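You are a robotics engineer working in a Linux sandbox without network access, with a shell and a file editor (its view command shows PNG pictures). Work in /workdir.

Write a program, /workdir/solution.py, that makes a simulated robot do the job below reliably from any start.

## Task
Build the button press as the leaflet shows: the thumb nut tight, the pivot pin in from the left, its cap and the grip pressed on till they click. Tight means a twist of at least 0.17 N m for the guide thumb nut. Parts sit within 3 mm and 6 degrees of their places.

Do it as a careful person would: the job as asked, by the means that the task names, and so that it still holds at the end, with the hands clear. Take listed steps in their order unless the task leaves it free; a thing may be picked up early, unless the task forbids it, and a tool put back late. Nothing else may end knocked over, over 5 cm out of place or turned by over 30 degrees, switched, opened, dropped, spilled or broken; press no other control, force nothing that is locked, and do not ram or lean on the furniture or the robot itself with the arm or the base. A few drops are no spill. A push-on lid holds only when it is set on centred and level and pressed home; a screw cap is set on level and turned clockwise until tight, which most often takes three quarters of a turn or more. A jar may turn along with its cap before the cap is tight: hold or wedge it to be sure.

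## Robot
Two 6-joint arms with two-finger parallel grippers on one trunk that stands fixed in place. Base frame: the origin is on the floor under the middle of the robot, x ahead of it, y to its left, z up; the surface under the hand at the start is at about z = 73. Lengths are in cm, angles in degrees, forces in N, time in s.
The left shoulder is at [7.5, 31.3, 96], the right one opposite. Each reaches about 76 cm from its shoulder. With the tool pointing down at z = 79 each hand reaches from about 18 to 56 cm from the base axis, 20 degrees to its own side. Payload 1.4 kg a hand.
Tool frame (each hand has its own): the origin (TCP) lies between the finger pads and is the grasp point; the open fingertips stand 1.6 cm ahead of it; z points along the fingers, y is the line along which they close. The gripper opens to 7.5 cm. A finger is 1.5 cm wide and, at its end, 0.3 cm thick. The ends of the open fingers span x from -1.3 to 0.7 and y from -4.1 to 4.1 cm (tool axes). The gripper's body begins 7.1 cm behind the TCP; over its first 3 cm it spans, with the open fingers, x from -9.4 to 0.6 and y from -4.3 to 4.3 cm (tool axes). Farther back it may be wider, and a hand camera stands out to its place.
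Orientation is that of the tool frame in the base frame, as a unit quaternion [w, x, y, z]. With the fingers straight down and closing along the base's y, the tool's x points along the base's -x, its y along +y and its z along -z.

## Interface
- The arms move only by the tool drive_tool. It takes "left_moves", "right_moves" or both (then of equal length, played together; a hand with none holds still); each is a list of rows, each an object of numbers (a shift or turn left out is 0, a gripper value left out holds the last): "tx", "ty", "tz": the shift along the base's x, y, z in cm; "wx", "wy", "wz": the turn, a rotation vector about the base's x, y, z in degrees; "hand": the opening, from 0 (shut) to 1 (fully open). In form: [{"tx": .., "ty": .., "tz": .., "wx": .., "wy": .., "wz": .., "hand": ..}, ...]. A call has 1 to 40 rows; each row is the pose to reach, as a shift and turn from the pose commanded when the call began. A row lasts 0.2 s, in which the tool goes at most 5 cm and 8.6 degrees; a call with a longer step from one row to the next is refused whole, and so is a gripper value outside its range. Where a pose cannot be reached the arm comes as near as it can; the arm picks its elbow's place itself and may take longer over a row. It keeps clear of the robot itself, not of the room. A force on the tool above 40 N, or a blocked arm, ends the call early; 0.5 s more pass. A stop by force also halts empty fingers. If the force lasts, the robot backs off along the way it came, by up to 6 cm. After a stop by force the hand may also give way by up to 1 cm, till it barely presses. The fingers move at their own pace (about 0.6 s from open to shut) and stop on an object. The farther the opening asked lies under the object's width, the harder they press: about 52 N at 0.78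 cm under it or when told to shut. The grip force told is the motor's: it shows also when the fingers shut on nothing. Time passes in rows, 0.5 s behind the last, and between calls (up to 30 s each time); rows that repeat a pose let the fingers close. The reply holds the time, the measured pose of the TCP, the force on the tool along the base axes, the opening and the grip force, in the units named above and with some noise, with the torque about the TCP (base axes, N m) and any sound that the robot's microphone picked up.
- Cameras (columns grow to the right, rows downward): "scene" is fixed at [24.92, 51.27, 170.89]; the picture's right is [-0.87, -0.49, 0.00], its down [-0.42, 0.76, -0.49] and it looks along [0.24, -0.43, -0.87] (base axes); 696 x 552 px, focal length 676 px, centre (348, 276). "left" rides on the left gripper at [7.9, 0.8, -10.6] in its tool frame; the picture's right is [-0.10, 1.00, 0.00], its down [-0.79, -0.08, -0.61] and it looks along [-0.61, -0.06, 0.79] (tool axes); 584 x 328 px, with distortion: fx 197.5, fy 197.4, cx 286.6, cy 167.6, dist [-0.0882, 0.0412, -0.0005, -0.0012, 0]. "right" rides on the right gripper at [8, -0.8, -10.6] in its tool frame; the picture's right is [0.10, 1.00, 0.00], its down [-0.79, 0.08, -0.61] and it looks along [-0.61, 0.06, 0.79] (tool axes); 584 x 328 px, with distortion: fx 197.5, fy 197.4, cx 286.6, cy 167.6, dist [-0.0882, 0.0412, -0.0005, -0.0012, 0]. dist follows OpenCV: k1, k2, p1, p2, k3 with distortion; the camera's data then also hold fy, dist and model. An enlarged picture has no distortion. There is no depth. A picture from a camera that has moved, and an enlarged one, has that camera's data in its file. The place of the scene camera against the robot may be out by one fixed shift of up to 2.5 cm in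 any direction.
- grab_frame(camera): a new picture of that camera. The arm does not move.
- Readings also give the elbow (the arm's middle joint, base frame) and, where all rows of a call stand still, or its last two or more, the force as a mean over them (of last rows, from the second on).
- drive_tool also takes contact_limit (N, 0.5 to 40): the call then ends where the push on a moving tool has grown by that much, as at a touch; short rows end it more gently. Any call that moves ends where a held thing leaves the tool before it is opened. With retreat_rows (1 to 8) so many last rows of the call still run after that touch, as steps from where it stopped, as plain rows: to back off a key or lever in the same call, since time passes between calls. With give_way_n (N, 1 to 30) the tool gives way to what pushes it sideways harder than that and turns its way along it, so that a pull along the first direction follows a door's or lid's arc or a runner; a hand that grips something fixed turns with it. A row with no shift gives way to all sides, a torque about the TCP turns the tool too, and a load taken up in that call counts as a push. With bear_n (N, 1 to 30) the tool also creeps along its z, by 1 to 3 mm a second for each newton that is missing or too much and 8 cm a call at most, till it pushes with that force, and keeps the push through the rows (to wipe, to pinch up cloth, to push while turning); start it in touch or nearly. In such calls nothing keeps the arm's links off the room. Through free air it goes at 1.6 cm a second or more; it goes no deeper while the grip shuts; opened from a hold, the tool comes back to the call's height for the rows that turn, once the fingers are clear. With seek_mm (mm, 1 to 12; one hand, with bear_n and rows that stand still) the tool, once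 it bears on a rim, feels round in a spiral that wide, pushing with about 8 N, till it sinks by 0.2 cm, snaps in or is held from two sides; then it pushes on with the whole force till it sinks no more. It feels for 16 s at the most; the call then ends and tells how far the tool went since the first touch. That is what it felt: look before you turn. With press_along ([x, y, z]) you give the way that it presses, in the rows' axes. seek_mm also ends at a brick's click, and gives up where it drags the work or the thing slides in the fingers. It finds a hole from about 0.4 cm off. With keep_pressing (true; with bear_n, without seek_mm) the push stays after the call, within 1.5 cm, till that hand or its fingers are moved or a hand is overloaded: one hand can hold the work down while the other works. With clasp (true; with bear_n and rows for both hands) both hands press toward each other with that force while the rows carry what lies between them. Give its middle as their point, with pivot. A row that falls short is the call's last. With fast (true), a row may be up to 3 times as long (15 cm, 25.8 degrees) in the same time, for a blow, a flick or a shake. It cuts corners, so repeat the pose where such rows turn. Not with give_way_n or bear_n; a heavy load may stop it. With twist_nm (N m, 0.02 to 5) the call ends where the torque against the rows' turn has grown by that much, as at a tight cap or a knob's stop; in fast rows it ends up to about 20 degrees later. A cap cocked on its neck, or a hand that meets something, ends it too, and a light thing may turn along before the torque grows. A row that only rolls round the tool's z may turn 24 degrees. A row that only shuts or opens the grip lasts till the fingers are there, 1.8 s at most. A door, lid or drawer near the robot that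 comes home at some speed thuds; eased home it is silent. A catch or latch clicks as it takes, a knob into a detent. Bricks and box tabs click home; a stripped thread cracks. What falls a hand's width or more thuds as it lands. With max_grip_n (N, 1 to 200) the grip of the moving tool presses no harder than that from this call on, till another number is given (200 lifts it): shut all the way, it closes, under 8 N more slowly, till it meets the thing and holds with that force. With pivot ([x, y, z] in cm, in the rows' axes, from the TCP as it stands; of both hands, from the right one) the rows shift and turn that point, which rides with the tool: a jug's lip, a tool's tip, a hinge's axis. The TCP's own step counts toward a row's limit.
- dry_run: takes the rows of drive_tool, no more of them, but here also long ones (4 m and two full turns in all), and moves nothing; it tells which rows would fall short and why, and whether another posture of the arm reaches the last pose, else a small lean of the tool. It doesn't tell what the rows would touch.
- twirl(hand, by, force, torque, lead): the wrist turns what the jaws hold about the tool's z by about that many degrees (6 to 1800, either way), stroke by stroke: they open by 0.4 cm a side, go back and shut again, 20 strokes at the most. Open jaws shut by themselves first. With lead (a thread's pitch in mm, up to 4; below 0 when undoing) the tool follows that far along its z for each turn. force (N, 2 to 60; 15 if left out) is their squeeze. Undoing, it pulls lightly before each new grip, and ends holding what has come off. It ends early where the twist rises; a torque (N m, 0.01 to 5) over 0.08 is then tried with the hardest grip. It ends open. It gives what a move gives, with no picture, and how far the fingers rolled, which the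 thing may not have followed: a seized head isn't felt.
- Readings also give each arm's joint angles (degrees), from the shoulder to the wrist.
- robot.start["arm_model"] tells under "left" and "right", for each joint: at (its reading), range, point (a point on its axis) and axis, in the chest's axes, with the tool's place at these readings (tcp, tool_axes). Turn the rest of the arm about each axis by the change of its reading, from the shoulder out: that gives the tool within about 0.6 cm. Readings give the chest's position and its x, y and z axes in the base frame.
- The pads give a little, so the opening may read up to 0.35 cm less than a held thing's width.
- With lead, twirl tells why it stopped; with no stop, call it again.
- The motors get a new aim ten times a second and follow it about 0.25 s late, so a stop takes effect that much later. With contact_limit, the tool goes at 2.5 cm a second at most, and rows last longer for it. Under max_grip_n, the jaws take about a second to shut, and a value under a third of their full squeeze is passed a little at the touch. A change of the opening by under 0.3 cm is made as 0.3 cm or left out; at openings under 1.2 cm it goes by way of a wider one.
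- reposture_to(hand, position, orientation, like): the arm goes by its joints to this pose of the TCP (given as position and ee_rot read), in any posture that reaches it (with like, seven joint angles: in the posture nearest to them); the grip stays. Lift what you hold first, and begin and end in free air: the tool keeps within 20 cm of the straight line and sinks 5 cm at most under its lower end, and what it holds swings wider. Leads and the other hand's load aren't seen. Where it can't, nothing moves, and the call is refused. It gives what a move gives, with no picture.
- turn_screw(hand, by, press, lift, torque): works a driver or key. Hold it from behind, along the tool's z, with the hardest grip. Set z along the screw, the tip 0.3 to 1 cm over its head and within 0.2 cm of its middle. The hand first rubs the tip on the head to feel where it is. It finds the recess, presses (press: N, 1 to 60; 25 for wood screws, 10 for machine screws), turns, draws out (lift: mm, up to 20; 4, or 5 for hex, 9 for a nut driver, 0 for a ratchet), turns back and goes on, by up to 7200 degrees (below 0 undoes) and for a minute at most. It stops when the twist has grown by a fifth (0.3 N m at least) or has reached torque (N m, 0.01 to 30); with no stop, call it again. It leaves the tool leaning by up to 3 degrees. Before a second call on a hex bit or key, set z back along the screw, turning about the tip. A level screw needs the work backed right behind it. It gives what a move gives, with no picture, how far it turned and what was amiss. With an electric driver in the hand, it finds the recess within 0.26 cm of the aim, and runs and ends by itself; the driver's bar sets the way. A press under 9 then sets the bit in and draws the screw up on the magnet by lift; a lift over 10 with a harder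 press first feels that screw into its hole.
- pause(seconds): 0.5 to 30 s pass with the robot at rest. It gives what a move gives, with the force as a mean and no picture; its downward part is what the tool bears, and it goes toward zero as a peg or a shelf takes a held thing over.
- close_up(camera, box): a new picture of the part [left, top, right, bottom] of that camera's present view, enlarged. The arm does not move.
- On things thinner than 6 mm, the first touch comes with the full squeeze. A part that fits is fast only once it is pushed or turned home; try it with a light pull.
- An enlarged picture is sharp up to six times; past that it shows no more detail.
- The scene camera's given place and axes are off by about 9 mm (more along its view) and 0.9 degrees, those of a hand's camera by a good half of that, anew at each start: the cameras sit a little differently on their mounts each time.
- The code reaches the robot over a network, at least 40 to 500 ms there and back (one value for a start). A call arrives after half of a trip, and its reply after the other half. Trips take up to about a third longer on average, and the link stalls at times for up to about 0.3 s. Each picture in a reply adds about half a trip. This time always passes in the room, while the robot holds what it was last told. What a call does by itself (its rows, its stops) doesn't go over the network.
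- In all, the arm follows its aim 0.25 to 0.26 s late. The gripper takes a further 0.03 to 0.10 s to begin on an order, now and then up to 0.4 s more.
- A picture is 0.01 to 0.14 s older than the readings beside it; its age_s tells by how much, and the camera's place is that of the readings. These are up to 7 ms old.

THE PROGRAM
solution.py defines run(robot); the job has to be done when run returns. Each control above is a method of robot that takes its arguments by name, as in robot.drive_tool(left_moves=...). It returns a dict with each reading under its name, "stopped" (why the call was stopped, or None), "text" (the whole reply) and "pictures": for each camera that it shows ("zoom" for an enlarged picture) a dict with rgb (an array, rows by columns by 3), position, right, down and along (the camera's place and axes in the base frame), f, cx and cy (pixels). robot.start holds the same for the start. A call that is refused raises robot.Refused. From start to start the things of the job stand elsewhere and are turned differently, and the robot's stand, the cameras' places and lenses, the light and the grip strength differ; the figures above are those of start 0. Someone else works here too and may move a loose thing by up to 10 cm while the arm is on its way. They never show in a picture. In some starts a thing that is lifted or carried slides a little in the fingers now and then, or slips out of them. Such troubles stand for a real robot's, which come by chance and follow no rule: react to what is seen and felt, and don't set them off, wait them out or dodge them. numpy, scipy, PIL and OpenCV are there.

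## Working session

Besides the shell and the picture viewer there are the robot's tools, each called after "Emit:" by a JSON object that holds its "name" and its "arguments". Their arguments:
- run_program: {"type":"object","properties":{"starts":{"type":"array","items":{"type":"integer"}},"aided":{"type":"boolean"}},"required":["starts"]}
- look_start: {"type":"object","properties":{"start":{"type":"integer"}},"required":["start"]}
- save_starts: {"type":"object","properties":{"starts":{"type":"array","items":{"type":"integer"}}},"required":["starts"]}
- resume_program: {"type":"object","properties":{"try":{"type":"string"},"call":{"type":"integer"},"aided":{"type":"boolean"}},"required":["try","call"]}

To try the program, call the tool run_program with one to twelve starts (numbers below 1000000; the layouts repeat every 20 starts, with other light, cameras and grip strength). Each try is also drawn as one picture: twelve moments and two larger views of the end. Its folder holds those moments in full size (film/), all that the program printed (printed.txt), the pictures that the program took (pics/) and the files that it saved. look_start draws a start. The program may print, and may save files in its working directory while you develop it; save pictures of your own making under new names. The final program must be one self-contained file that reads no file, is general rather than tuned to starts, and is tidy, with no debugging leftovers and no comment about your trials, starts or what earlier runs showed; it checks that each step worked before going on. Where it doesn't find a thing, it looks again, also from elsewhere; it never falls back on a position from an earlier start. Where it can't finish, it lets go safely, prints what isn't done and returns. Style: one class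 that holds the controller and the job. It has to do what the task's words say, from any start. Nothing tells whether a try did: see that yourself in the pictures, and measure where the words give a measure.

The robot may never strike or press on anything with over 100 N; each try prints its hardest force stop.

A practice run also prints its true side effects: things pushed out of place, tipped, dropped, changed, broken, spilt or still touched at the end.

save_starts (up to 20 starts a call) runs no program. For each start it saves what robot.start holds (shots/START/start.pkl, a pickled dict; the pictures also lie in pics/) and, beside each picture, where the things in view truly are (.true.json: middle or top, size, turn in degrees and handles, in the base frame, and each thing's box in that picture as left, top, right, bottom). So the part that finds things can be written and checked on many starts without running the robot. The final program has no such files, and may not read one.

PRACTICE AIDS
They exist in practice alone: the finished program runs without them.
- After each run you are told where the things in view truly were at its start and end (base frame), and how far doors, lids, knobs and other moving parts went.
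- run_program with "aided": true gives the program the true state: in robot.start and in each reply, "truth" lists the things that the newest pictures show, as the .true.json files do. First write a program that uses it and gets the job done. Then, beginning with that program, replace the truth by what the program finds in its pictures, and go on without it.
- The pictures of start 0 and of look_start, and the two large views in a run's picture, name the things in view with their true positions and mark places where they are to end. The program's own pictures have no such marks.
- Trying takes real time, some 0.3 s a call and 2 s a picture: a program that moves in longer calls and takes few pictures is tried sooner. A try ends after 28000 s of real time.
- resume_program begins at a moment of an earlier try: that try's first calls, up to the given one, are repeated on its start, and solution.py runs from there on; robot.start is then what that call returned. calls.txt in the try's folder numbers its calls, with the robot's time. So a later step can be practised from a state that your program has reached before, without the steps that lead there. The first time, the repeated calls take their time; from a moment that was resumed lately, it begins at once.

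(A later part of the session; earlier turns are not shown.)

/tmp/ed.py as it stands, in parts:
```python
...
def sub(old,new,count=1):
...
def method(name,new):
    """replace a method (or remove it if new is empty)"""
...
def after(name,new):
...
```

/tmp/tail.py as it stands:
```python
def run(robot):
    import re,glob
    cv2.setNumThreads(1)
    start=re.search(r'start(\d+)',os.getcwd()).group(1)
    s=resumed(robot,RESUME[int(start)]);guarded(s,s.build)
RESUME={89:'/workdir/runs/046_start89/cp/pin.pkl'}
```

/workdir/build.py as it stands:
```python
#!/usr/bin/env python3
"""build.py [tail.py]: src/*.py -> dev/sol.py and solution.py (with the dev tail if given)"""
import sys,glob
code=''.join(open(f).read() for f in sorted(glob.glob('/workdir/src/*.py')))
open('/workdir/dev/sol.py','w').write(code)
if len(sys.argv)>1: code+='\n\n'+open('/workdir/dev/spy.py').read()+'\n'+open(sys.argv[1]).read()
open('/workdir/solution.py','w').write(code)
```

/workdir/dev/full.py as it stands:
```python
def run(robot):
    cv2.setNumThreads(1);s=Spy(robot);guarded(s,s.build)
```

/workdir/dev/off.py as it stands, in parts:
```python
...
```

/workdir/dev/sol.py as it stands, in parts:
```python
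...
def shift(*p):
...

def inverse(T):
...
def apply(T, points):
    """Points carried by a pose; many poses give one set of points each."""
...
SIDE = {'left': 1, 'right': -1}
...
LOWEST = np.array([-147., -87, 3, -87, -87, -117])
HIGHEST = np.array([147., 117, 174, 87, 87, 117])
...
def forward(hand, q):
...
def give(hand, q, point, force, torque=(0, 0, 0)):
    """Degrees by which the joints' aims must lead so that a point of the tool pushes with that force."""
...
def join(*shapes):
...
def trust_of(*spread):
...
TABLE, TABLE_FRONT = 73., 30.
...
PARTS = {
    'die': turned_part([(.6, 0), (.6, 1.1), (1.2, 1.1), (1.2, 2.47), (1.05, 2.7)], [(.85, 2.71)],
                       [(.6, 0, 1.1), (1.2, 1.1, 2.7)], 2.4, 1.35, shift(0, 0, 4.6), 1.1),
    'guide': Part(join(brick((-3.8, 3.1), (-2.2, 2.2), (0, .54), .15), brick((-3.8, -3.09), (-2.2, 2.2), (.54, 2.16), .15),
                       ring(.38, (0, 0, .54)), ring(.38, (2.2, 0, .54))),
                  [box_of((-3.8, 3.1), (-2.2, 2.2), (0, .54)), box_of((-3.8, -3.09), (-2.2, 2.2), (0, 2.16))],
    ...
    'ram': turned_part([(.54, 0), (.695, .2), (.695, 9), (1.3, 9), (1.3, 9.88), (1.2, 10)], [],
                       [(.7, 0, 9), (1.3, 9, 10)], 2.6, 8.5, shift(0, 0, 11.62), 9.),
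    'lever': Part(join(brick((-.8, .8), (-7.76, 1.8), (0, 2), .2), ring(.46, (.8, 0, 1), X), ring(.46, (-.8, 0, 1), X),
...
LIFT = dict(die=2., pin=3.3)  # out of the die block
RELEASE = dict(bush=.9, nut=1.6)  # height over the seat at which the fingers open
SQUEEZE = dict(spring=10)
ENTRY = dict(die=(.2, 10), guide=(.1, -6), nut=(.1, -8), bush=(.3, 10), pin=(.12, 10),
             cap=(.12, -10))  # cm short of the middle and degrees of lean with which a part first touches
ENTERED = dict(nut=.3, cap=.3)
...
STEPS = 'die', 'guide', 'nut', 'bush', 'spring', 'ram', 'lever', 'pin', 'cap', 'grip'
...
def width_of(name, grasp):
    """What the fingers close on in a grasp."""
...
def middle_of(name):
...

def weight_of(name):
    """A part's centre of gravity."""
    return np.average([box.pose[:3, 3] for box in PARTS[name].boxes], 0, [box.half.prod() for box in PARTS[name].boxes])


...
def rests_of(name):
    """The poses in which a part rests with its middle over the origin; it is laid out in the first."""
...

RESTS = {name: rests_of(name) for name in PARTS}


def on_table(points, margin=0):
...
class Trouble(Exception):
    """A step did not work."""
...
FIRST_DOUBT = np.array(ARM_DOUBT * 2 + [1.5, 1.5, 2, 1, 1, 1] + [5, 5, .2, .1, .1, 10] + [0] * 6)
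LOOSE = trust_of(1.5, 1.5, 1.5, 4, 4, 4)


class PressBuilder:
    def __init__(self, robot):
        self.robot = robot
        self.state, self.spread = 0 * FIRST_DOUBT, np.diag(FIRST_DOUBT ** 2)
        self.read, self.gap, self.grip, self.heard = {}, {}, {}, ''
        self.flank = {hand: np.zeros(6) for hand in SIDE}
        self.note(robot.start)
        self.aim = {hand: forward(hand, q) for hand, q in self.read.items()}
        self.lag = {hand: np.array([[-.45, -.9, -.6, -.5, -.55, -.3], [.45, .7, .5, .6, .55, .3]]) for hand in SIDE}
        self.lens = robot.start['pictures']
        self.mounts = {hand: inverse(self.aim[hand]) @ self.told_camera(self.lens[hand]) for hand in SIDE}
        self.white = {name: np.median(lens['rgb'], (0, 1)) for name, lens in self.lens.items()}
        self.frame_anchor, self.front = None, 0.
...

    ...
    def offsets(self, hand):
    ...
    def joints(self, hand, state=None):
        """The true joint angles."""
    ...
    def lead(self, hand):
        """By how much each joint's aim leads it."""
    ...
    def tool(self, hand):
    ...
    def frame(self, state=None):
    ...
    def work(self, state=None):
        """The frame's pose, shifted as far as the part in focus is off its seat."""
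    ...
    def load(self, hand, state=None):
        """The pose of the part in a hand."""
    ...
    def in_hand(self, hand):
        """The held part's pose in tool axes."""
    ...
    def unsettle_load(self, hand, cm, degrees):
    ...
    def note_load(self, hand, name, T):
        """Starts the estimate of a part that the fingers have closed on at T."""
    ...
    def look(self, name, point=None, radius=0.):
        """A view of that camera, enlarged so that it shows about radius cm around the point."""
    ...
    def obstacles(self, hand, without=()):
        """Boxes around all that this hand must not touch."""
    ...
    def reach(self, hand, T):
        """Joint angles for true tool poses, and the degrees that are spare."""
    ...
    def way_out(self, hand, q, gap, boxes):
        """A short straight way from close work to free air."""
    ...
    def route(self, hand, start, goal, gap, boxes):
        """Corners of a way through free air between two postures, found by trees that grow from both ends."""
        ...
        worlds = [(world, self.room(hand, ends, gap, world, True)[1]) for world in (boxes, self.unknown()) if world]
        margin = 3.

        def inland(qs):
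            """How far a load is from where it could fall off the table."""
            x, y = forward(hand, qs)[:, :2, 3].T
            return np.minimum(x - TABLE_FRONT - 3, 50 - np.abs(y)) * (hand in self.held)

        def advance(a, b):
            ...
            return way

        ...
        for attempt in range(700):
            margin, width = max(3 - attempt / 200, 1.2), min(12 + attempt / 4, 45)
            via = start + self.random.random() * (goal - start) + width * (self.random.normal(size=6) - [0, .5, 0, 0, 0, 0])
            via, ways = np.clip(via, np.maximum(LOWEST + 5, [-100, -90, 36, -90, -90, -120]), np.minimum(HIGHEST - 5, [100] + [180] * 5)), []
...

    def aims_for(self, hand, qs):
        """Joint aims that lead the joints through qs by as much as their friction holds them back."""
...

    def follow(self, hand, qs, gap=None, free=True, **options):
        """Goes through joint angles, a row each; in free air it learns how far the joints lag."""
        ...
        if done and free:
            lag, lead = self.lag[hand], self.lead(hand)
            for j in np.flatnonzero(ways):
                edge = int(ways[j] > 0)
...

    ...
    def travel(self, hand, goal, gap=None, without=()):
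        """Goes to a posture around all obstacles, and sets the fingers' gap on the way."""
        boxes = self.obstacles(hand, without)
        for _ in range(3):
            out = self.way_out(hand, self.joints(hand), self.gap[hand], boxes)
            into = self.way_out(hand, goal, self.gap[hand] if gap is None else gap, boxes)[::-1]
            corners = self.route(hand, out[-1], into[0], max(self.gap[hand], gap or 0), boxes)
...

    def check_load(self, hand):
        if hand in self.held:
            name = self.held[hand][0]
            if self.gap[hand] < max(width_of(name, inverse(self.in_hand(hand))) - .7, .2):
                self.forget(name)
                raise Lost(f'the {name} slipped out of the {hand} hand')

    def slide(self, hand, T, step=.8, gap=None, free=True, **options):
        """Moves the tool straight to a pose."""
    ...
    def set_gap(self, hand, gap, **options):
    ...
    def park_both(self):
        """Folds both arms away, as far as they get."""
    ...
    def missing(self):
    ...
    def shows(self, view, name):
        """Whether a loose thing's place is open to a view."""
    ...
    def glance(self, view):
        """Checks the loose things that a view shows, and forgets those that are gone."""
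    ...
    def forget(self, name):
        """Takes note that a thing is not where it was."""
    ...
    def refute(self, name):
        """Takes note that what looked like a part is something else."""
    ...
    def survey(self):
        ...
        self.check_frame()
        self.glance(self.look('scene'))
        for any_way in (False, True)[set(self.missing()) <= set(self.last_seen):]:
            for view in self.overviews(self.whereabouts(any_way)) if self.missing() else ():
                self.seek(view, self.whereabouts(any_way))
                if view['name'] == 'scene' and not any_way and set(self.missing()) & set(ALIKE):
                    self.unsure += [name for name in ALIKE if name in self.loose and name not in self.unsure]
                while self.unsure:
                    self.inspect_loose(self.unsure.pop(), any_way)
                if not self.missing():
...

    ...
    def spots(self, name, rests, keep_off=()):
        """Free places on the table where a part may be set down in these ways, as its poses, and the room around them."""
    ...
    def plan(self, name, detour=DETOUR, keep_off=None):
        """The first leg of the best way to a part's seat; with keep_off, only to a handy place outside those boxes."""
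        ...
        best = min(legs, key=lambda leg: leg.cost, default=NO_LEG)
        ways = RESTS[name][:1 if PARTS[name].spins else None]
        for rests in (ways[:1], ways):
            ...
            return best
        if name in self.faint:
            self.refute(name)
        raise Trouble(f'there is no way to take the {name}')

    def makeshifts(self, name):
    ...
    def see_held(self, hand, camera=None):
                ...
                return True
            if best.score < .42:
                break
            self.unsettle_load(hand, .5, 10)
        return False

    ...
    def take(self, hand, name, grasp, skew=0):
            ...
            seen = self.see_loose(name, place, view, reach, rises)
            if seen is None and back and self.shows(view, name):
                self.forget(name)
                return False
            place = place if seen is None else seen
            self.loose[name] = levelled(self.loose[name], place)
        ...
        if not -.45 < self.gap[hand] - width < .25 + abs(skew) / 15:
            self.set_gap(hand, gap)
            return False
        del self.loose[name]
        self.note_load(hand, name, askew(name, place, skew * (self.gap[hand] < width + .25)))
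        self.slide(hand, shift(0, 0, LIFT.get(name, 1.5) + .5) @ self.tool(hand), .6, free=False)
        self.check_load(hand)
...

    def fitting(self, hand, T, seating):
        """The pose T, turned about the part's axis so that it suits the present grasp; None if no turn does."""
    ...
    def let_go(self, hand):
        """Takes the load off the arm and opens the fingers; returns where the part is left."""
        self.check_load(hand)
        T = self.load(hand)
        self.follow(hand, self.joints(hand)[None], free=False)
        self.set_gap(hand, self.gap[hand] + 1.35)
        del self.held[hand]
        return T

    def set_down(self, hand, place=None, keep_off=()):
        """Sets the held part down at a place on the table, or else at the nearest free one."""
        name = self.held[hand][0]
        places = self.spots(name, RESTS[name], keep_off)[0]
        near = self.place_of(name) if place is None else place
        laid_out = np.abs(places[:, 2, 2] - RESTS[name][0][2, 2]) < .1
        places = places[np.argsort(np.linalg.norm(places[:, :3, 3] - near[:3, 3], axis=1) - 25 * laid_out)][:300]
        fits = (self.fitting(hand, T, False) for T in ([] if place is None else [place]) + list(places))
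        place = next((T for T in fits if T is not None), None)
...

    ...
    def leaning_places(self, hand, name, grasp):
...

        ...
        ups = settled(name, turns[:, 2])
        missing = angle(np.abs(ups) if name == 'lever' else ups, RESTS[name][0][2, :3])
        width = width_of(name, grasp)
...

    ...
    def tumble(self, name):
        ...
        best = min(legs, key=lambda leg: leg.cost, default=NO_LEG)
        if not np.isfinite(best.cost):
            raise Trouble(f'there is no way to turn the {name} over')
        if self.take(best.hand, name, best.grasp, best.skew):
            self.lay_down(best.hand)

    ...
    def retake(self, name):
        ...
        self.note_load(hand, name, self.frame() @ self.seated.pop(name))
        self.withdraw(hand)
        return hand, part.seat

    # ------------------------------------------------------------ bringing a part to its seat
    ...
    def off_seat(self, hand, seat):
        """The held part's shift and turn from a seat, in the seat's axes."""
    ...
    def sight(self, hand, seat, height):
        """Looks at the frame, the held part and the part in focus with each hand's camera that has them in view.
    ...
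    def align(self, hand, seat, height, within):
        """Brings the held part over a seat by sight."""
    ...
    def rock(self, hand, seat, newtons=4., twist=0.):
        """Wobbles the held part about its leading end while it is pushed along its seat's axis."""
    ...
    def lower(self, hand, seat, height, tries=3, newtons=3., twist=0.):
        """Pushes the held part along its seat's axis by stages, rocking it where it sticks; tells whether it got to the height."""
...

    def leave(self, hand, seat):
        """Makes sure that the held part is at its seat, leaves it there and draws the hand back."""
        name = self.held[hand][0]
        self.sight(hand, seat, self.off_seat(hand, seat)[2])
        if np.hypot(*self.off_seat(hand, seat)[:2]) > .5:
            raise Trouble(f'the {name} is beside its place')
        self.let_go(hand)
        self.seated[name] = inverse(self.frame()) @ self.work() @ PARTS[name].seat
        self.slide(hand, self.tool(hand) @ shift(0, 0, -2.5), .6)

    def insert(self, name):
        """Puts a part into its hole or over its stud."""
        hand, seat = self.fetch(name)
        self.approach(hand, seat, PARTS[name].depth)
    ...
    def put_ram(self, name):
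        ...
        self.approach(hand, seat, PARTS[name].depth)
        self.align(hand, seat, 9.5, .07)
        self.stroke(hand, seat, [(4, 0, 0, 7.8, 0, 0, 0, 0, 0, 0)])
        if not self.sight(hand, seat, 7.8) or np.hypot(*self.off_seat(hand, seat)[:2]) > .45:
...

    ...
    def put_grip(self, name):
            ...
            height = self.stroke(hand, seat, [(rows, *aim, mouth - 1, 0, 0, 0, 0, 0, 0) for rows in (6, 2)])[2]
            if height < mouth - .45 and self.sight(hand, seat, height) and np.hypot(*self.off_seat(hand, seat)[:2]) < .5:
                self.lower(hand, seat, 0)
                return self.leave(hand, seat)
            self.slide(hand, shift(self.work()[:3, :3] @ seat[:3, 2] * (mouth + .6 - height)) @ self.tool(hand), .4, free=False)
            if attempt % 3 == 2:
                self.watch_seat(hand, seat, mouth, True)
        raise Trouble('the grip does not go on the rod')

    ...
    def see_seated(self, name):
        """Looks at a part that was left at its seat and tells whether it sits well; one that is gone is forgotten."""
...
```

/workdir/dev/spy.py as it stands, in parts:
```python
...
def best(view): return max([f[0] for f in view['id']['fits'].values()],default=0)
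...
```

```bash
cd /workdir; cp -r src /tmp/src_047b; sed -i 's/weight_of/balance_of/g' src/*.py; cat > /tmp/e1.py <<'E'
import sys
sys.path.insert(0,'/workdir/dev')
from ed import *
# weights
sub("""SQUEEZE = dict(spring=10)
""","""SQUEEZE = dict(spring=10)
WEIGHT = dict(die=.65, guide=1.6, nut=.4, bush=.5, spring=.1, ram=1.45, lever=2.7, pin=.5, cap=.1, grip=.4)  # N
""")
sub("""LOOSE = trust_of(1.5, 1.5, 1.5, 4, 4, 4)
""","""LOOSE = trust_of(1.5, 1.5, 1.5, 4, 4, 4)
USUAL_LAG = np.array([[-.45, -.9, -.5, -.6, -.55, -.3], [.45, .7, .6, .5, .55, .3]])  # degrees, turning down and up
""")
sub("""        self.lag = {hand: np.array([[-.45, -.9, -.6, -.5, -.55, -.3], [.45, .7, .5, .6, .55, .3]]) for hand in SIDE}
""","""        self.lag = {hand: USUAL_LAG.copy() for hand in SIDE}
""")
method('aims_for','''    def burden(self, hand, q):
        """By how much the joints' aims must lead to bear the held part."""
        if hand not in self.held:
            return np.zeros(6)
        name = self.held[hand][0]
        return give(hand, q, apply(self.in_hand(hand), balance_of(name)), WEIGHT[name] * Z)

    def aims_for(self, hand, qs):
        """Joint aims that lead the joints through qs by as much as their friction and their load hold them back."""
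        at = self.joints(hand) - self.offsets(hand)
        aim = at + self.lag[hand].mean(0)
        aims, ways = [], np.zeros(6)
        for q in qs - self.offsets(hand):
            going = np.abs(q - at) > .06
            ways = np.where(going, np.sign(q - at), ways)
            at = np.where(going, q, at)
            aim = np.where(going, at + np.where(ways > 0, self.lag[hand][1], self.lag[hand][0]), aim)
            aims.append(np.clip(aim + self.burden(hand, at), LOWEST, HIGHEST))
        return np.array(aims), ways
''')
sub("""            lag, lead = self.lag[hand], self.lead(hand)
""","""            lag, lead = self.lag[hand], self.lead(hand) - self.burden(hand, self.joints(hand))
""")
sub("""        boxes = self.obstacles(hand, without)
        for _ in range(3):
""","""        boxes = self.obstacles(hand, without)
        self.lag[hand] = np.clip(self.lag[hand], USUAL_LAG - .5, USUAL_LAG + .5)
        for _ in range(3):
""")
sub("""        T = self.load(hand)
        self.follow(hand, self.joints(hand)[None], free=False)
        self.set_gap(hand, self.gap[hand] + 1.35)
        del self.held[hand]
        return T
""","""        T = self.load(hand)
        del self.held[hand]
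        self.follow(hand, self.joints(hand)[None], free=False)
        self.set_gap(hand, self.gap[hand] + 1.35)
        return T
""")
# low routes
sub("""        margin = 3.

        def inland(qs):
            \"\"\"How far a load is from where it could fall off the table.\"\"\"
            x, y = forward(hand, qs)[:, :2, 3].T
            return np.minimum(x - TABLE_FRONT - 3, 50 - np.abs(y)) * (hand in self.held)
""","""        margin, ceiling = 3., forward(hand, ends)[:, 2, 3].max() + 3

        def inland(qs):
            \"\"\"How far a load is from where it could fall off the table, or far.\"\"\"
            x, y, z = forward(hand, qs)[:, :3, 3].T
            return np.min([x - TABLE_FRONT - 3, 50 - np.abs(y), ceiling - z], 0) * (hand in self.held)
""")
sub("""            margin, width = max(3 - attempt / 200, 1.2), min(12 + attempt / 4, 45)
""","""            margin, width, ceiling = max(3 - attempt / 200, 1.2), min(12 + attempt / 4, 45), ceiling + .06
""")
# see_held guard
sub("""            if best.score < .42:
                break
            self.unsettle_load(hand, .5, 10)
""","""            if best.score < .42 or camera != hand:
                break
            self.unsettle_load(hand, .5, 10)
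""")
# ram
sub("2.6, 8.5, shift(0, 0, 11.62), 9.),","2.6, 8.5, shift(0, 0, 11.62), 9.7),")
sub("""        self.align(hand, seat, 9.5, .07)
""","""        self.align(hand, seat, 10.2, .15)
        self.align(hand, seat, 9.5, .07)
""")
sub("""RESTS = {name: rests_of(name) for name in PARTS}
""","""RESTS = {name: rests_of(name) for name in PARTS}
SAFE_RESTS = dict(RESTS, ram=RESTS['ram'][1::-1])  # for setting a part down, the best first
""")
sub("ways = RESTS[name][:1 if PARTS[name].spins else None]","ways = SAFE_RESTS[name][:1 if PARTS[name].spins else None]")
sub("""        places = self.spots(name, RESTS[name], keep_off)[0]
""","""        places = self.spots(name, SAFE_RESTS[name], keep_off)[0]
""")
sub("""        laid_out = np.abs(places[:, 2, 2] - RESTS[name][0][2, 2]) < .1
        places = places[np.argsort(np.linalg.norm(places[:, :3, 3] - near[:3, 3], axis=1) - 25 * laid_out)][:300]
""","""        safest = np.abs(places[:, 2, 2] - SAFE_RESTS[name][0][2, 2]) < .1
        places = places[np.argsort(np.linalg.norm(places[:, :3, 3] - near[:3, 3], axis=1) - 25 * safest)][:300]
""")
sub("ups, RESTS[name][0][2, :3])","ups, SAFE_RESTS[name][0][2, :3])")
# grip
sub("""            if height < mouth - .45 and self.sight(hand, seat, height) and np.hypot(*self.off_seat(hand, seat)[:2]) < .5:
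                self.lower(hand, seat, 0)
                return self.leave(hand, seat)
            self.slide(hand, shift(self.work()[:3, :3] @ seat[:3, 2] * (mouth + .6 - height)) @ self.tool(hand), .4, free=False)
""","""            if height < mouth - .45 and self.sight(hand, seat, height) and np.hypot(*self.off_seat(hand, seat)[:2]) < .5:
                self.lower(hand, seat, 0, 2)
            if self.off_seat(hand, seat)[2] < 1.5:
                return self.leave(hand, seat)
            self.draw_back(hand, seat, mouth + .6)
""")
method('withdraw','''    def draw_back(self, hand, seat, height):
        """Moves the held part along a seat's axis to that height."""
        way = (self.work() @ seat)[:3, 2] * (height - self.off_seat(hand, seat)[2])
        self.slide(hand, shift(way) @ self.tool(hand), .4, free=False)
        self.check_load(hand)

    def withdraw(self, hand):
        """Draws the held part out of its seat, if it is in it; one that will not come out is left there."""
        name = self.held[hand][0]
        part = PARTS[name]
        for attempt in range(4):
            off = self.off_seat(hand, part.seat)
            if np.hypot(*off[:2]) > 2.8 or not -1.5 < off[2] < part.depth + .7 * (not attempt):
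                return True
            if attempt == 2:
                self.rock(hand, inverse(self.work()) @ self.load(hand), -4)
            self.draw_back(hand, part.seat, part.depth + 1)
        self.release(hand)
        return False
''')
sub("""            if hand in self.held:
                self.withdraw(hand)
                self.set_down(hand)
""","""            if hand in self.held and self.withdraw(hand):
                self.set_down(hand)
""")
sub("""        self.withdraw(hand)
        return hand, part.seat
""","""        if not self.withdraw(hand):
            raise Trouble(f'the {name} does not come out')
        return hand, part.seat
""")
method('leave','''    def leave(self, hand, seat):
        """Makes sure that the held part is at its seat, and leaves it there."""
        self.sight(hand, seat, self.off_seat(hand, seat)[2])
        if np.hypot(*self.off_seat(hand, seat)[:2]) > .5:
            raise Trouble(f'the {self.held[hand][0]} is beside its place')
        self.release(hand)

    def release(self, hand):
        name = self.held[hand][0]
        self.let_go(hand)
        self.seated[name] = inverse(self.frame()) @ self.work() @ PARTS[name].seat
        self.slide(hand, self.tool(hand) @ shift(0, 0, -2.5), .6)
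''')
# plan failure, failed takes, lost at seat
sub("""        if name in self.faint:
            self.refute(name)
        raise Trouble(f'there is no way to take the {name}')
""","""        self.doubt(name)
        raise Trouble(f'there is no way to take the {name}')
""")
sub("""        if not np.isfinite(best.cost):
            raise Trouble(f'there is no way to turn the {name} over')
""","""        if not np.isfinite(best.cost):
            self.doubt(name)
            raise Trouble(f'there is no way to turn the {name} over')
""")
sub("""            if seen is None and back and self.shows(view, name):
                self.forget(name)
                return False
""","""            if seen is None and back and self.shows(view, name):
                self.doubt(name)
                return False
""")
sub("""            self.set_gap(hand, gap)
            return False
        del self.loose[name]
""","""            self.set_gap(hand, gap)
            self.forget(name)
            return False
        del self.loose[name]
""")
after('refute','''
    def doubt(self, name):
        """Has a loose part looked for anew; not at the same place, if it was never plainly seen there."""
        (self.refute if name in self.faint else self.forget)(name)
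''')
sub("""        self.glance(self.look('scene'))
        for any_way""","""        self.glance(self.look('scene'))
        for name in set(self.missing()) & set(self.last_seen) & self.tried:
            if np.linalg.norm(self.last_seen[name] - apply(self.frame() @ PARTS[name].seat, middle_of(name))) < 5:
                self.seated[name] = PARTS[name].seat
                with suppress(Lost):
                    self.see_seated(name)
                self.park_both()
        for any_way""")
E
python /tmp/e1.py; python build.py dev/full.py; grep -n "faint\|refute" src/*.py
```

```text
src/d_core.py:28:        self.seated, self.tried, self.fast, self.faint = {}, set(), set(), set()
src/d_core.py:30:        self.fixtures, self.unsure, self.refuted = [], [], []
src/e_find.py:163:                self.faint.add(name)
src/e_find.py:169:            refuted = any(other == name and np.linalg.norm(point - T[:3, 3]) < 1.5 for other, point in self.refuted)
src/e_find.py:170:            if worth > LIKELY and name not in chosen and not refuted and T[0, 3] > self.front and distance(apply(T, core_of(name)), taken).min() > .1:
src/e_find.py:213:            elif name not in self.faint:
src/e_find.py:225:    def refute(self, name):
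src/e_find.py:227:        self.refuted.append((name, self.loose.pop(name)[:3, 3]))
src/e_find.py:231:        (self.refute if name in self.faint else self.forget)(name)
src/e_find.py:258:        self.refuted = []
src/e_find.py:284:            return self.refute(name)
src/e_find.py:293:            self.refute(name)
src/f_parts.py:253:        self.faint.discard(name)
```

```bash
cd /workdir; cat > /tmp/e2.py <<'E'
import sys
sys.path.insert(0,'/workdir/dev')
from ed import *
sub("""            self.set_gap(hand, gap)
            self.forget(name)
""","""            self.set_gap(hand, gap)
            self.slide(hand, self.tool(hand) @ shift(0, 0, -3), .8)
            self.forget(name)
""")
E
python /tmp/e2.py; python build.py dev/full.py; cd dev; export OMP_NUM_THREADS=1 OPENBLAS_NUM_THREADS=1; cat > /tmp/g7.py <<'E'
import sys,time,glob,os
sys.path.insert(0,'/workdir/dev')
from off import *
import off
runs=sys.argv[1].split(',')
res=[]
for run in runs:
    row=[]
    for tag,name in zip(('home',)+STEPS,STEPS):
        if not os.path.exists(f'/workdir/runs/{run}/cp/{tag}.pkl'): continue
        s=load(run,tag);s.say=lambda *a:None;s.checkpoint=lambda *a:None
        for h in SIDE: s.read[h]=np.array([75.*SIDE[h],-53,133,20,0,0])-s.offsets(h)
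        try: _,hand,grasp,skew,place=PressBuilder.plan(s,name)
        except Trouble as e: row.append(name+' NOPLAN');continue
        T=s.loose.pop(name)
        s.read[hand]=s.reach(hand,T@grasp)[0]-s.offsets(hand);s.gap[hand]=width_of(name,grasp);s.note_load(hand,name,T)
        q0=s.reach(hand,shift(0,0,LIFT.get(name,1.5)+.5)@T@grasp)[0]
        goal=s.fitting(hand,s.frame()@PARTS[name].seat,True) if place is None else shift(0,0,1.5)@place
        if goal is None: row.append(name+' nofit');continue
        if place is None: goal=goal@shift(0,0,PARTS[name].depth+1)
        q1=s.reach(hand,goal@inverse(s.in_hand(hand)))[0]
        boxes=s.obstacles(hand);g=s.gap[hand]
        a=s.way_out(hand,q0,g,boxes)[-1];b=s.way_out(hand,q1,g,boxes)[-1]
        t=time.time()
        try:
            c=s.route(hand,a,b,g,boxes);P=forward(hand,np.vstack([np.linspace(x,y,20) for x,y in zip(c,c[1:])]))[:,:3,3]
            over=P[:,2].max()-max(P[0,2],P[-1,2]);row.append(f"{name} {over:.0f}/{time.time()-t:.1f}s");res.append((over,time.time()-t))
        except Trouble as e: row.append(name+' FAIL')
    print(run[4:],' '.join(row),flush=True)
print(np.mean(res,0),np.max(res,0))
E
(python /tmp/g7.py 047_start87,047_start100,047_start102,047_start105,047_start110,047_start111 > /tmp/o1 2>&1 &  python /tmp/g7.py 047_start115,047_start116,047_start117,047_start89,046_start84,046_start93 > /tmp/o2 2>&1; wait); cat /tmp/o1 /tmp/o2
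```

```text
start87 die 14/1.0s guide 11/0.1s
Traceback (most recent call last):
  File "/tmp/g7.py", line 13, in <module>
    try: _,hand,grasp,skew,place=PressBuilder.plan(s,name)
                                 ~~~~~~~~~~~~~~~~~^^^^^^^^
  File "<string>", line 1897, in plan
KeyError: 'guide'
Traceback (most recent call last):
  File "/tmp/g7.py", line 13, in <module>
    try: _,hand,grasp,skew,place=PressBuilder.plan(s,name)
                                 ~~~~~~~~~~~~~~~~~^^^^^^^^
  File "<string>", line 1897, in plan
KeyError: 'guide'
```

```bash
cd /workdir/dev; head -20 off.py; sed -n '/    def route/,/raise Trouble/p' sol.py | head -28
```

```text
"""offline builder from saved starts (true layout)"""
import sys,pickle,json,time,glob
__name0=__name__
G={'__name__':'offline'}
exec(open('/workdir/dev/sol.py').read()+'\n'+open('/workdir/dev/spy.py').read(),G)
globals().update({k:v for k,v in G.items() if not k.startswith('__')})
from lay import truth
class Fake:
    Refused=Exception
    def __init__(s,n): s.start=pickle.load(open(f'/workdir/shots/{n}/start.pkl','rb'))
def make(n):
    s=Spy(Fake(n));s.robot.truth={k:dict(v,centre=v.get('centre',v.get('middle'))) for k,v in truth(n).items()}
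    s.frame_anchor=s.true_frame();s.true_parts()
    if 'block' not in s.loose: a,b=s.loose['pin'][:3,3],s.loose['die'][:3,3];s.loose['block']=pose(turn(2,heading(b-a)),[*a[:2],73])
    for h in SIDE: s.read[h]=np.array([50.*SIDE[h],-55,135,45,0,0])
    return s
def at(x,y,yaw): return pose(turn(2,yaw),[x,y,73])@shift(-FRAME_MIDDLE)
def load(run,tag):
    d=sorted(glob.glob('/workdir/runs/'+run+'*'))[-1];f=Fake(0);f.start['pictures']=pickle.load(open(f'{d}/cp/{tag}.pkl','rb'))['lens'];s=Spy(f);s.restore(f'{d}/cp/{tag}.pkl');return s
    def route(self, hand, start, goal, gap, boxes):
        """Corners of a way through free air between two postures, found by trees that grow from both ends."""
        ends = np.array([start, goal])
        worlds = [(world, self.room(hand, ends, gap, world, True)[1]) for world in (boxes, self.unknown()) if world]
        margin, ceiling = 3., forward(hand, ends)[:, 2, 3].max() + 3

        def inland(qs):
            """How far a load is from where it could fall off the table, or far."""
            x, y, z = forward(hand, qs)[:, :3, 3].T
            return np.min([x - TABLE_FRONT - 3, 50 - np.abs(y), ceiling - z], 0) * (hand in self.held)

        def advance(a, b):
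            """The farthest posture on the straight way from a to b up to which there is room."""
            qs = np.linspace(a, b, 3 + int(np.abs((b - a) * SWEEP).sum() / 3.5))
            for first in range(1, len(qs), 12):
                part = qs[first:first + 12]
                gain = margin ** 2 / 120 * np.abs(part[:, None] - ends).max(2) - .25
                free = np.all([self.room(hand, part, gap, world, True)[1] > np.minimum(margin, (at_ends + gain).min(1))
                               for world, at_ends in worlds], 0) & (inland(part) > min(0, inland(ends).min()) - 1)
                if not free.all():
                    return qs[max(first + free.argmin() - 2, 0)]
            return b

        def straightened(way):
            for last in range(len(way) - 1, 0, -1):
                if last == 1 or advance(way[0], way[last]) is way[last]:
                    return way[:1] + straightened(way[last:])
            return way
```

```bash
cd /workdir; cat > /tmp/e2.py <<'E'
import sys
sys.path.insert(0,'/workdir/dev')
from ed import *
sub("""            return np.min([x - TABLE_FRONT - 3, 50 - np.abs(y), ceiling - z], 0) * (hand in self.held)
""","""            return np.c_[x - TABLE_FRONT - 3, 50 - np.abs(y), ceiling - z] * (hand in self.held)
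""")
sub("""& (inland(part) > min(0, inland(ends).min()) - 1)""","""& (inland(part) > np.minimum(inland(ends).min(0), 0) - 1).all(1)""")
E
python /tmp/e2.py; python build.py dev/full.py; cd dev; export OMP_NUM_THREADS=1 OPENBLAS_NUM_THREADS=1; sed -i 's/^        try: _,hand/        if name not in s.loose: continue\n        try: _,hand/' /tmp/g7.py
(python /tmp/g7.py 047_start87,047_start100,047_start102,047_start105,047_start110,047_start111 > /tmp/o1 2>&1 &  python /tmp/g7.py 047_start115,047_start116,047_start117,047_start89,046_start84,046_start93 > /tmp/o2 2>&1; wait); cat /tmp/o1 /tmp/o2
```

```text
start87 die 14/1.0s guide 3/0.2s
start100 die 1/1.1s nut 0/0.1s bush 2/0.2s spring 3/0.1s ram 2/0.2s lever 3/0.1s pin 0/0.1s cap 0/0.1s grip 5/0.2s
start102 die 3/0.1s nut 0/0.0s bush 5/0.2s spring 2/0.2s ram 3/0.3s lever 4/0.1s pin 0/0.1s cap 0/0.2s grip 4/0.4s
start105 die 3/0.2s nut 0/0.0s bush 3/0.1s spring 0/0.3s ram 5/0.2s lever 4/0.1s pin 0/0.1s cap 0/0.1s grip 2/0.0s
start110 die 1/0.1s guide 3/0.2s nut 0/0.0s bush 5/0.2s spring 1/0.1s ram 0/0.1s lever 4/0.2s pin 1/0.3s cap 6/0.9s grip 0/0.2s
start111 die 4/0.4s nut 0/0.0s bush 3/0.1s spring 1/0.2s ram 4/0.2s lever 3/0.3s pin 0/0.1s cap 0/0.0s grip 3/0.1s
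[2.38 0.2 ] [13.62  1.15]
start115 die 8/0.8s nut 4/0.1s bush 0/0.2s spring 2/0.2s ram 5/0.2s lever 2/0.0s pin 0/0.1s cap 0/0.0s grip 0/0.2s
start116 die 17/1.2s nut 4/0.1s bush 3/0.1s spring 2/0.0s ram 0/0.1s lever 2/0.0s pin 3/0.1s cap 0/0.0s grip 0/0.2s
start117 die 9/1.1s nut 0/0.1s bush 4/0.1s spring 6/0.4s ram 1/0.1s lever 2/0.2s pin 0/0.1s cap 0/0.0s grip 4/0.1s
start89 die 14/0.9s nut 4/0.1s bush 4/0.2s spring 5/0.2s ram 3/0.1s lever 4/0.1s pin 0/0.2s cap 4/0.4s grip 4/0.2s
start84 die 4/0.4s guide 3/0.1s nut 0/0.0s bush 3/0.1s spring 0/0.0s ram 4/0.1s lever 1/0.1s pin 0/0.1s cap 0/0.1s grip 4/0.1s
start93 die 3/0.4s guide 5/0.1s nut 0/0.0s bush 3/0.3s spring 0/0.2s ram 5/0.2s lever 2/0.1s pin 0/0.1s cap 0/0.1s grip 4/0.2s
[2.87 0.2 ] [16.93  1.17]
```

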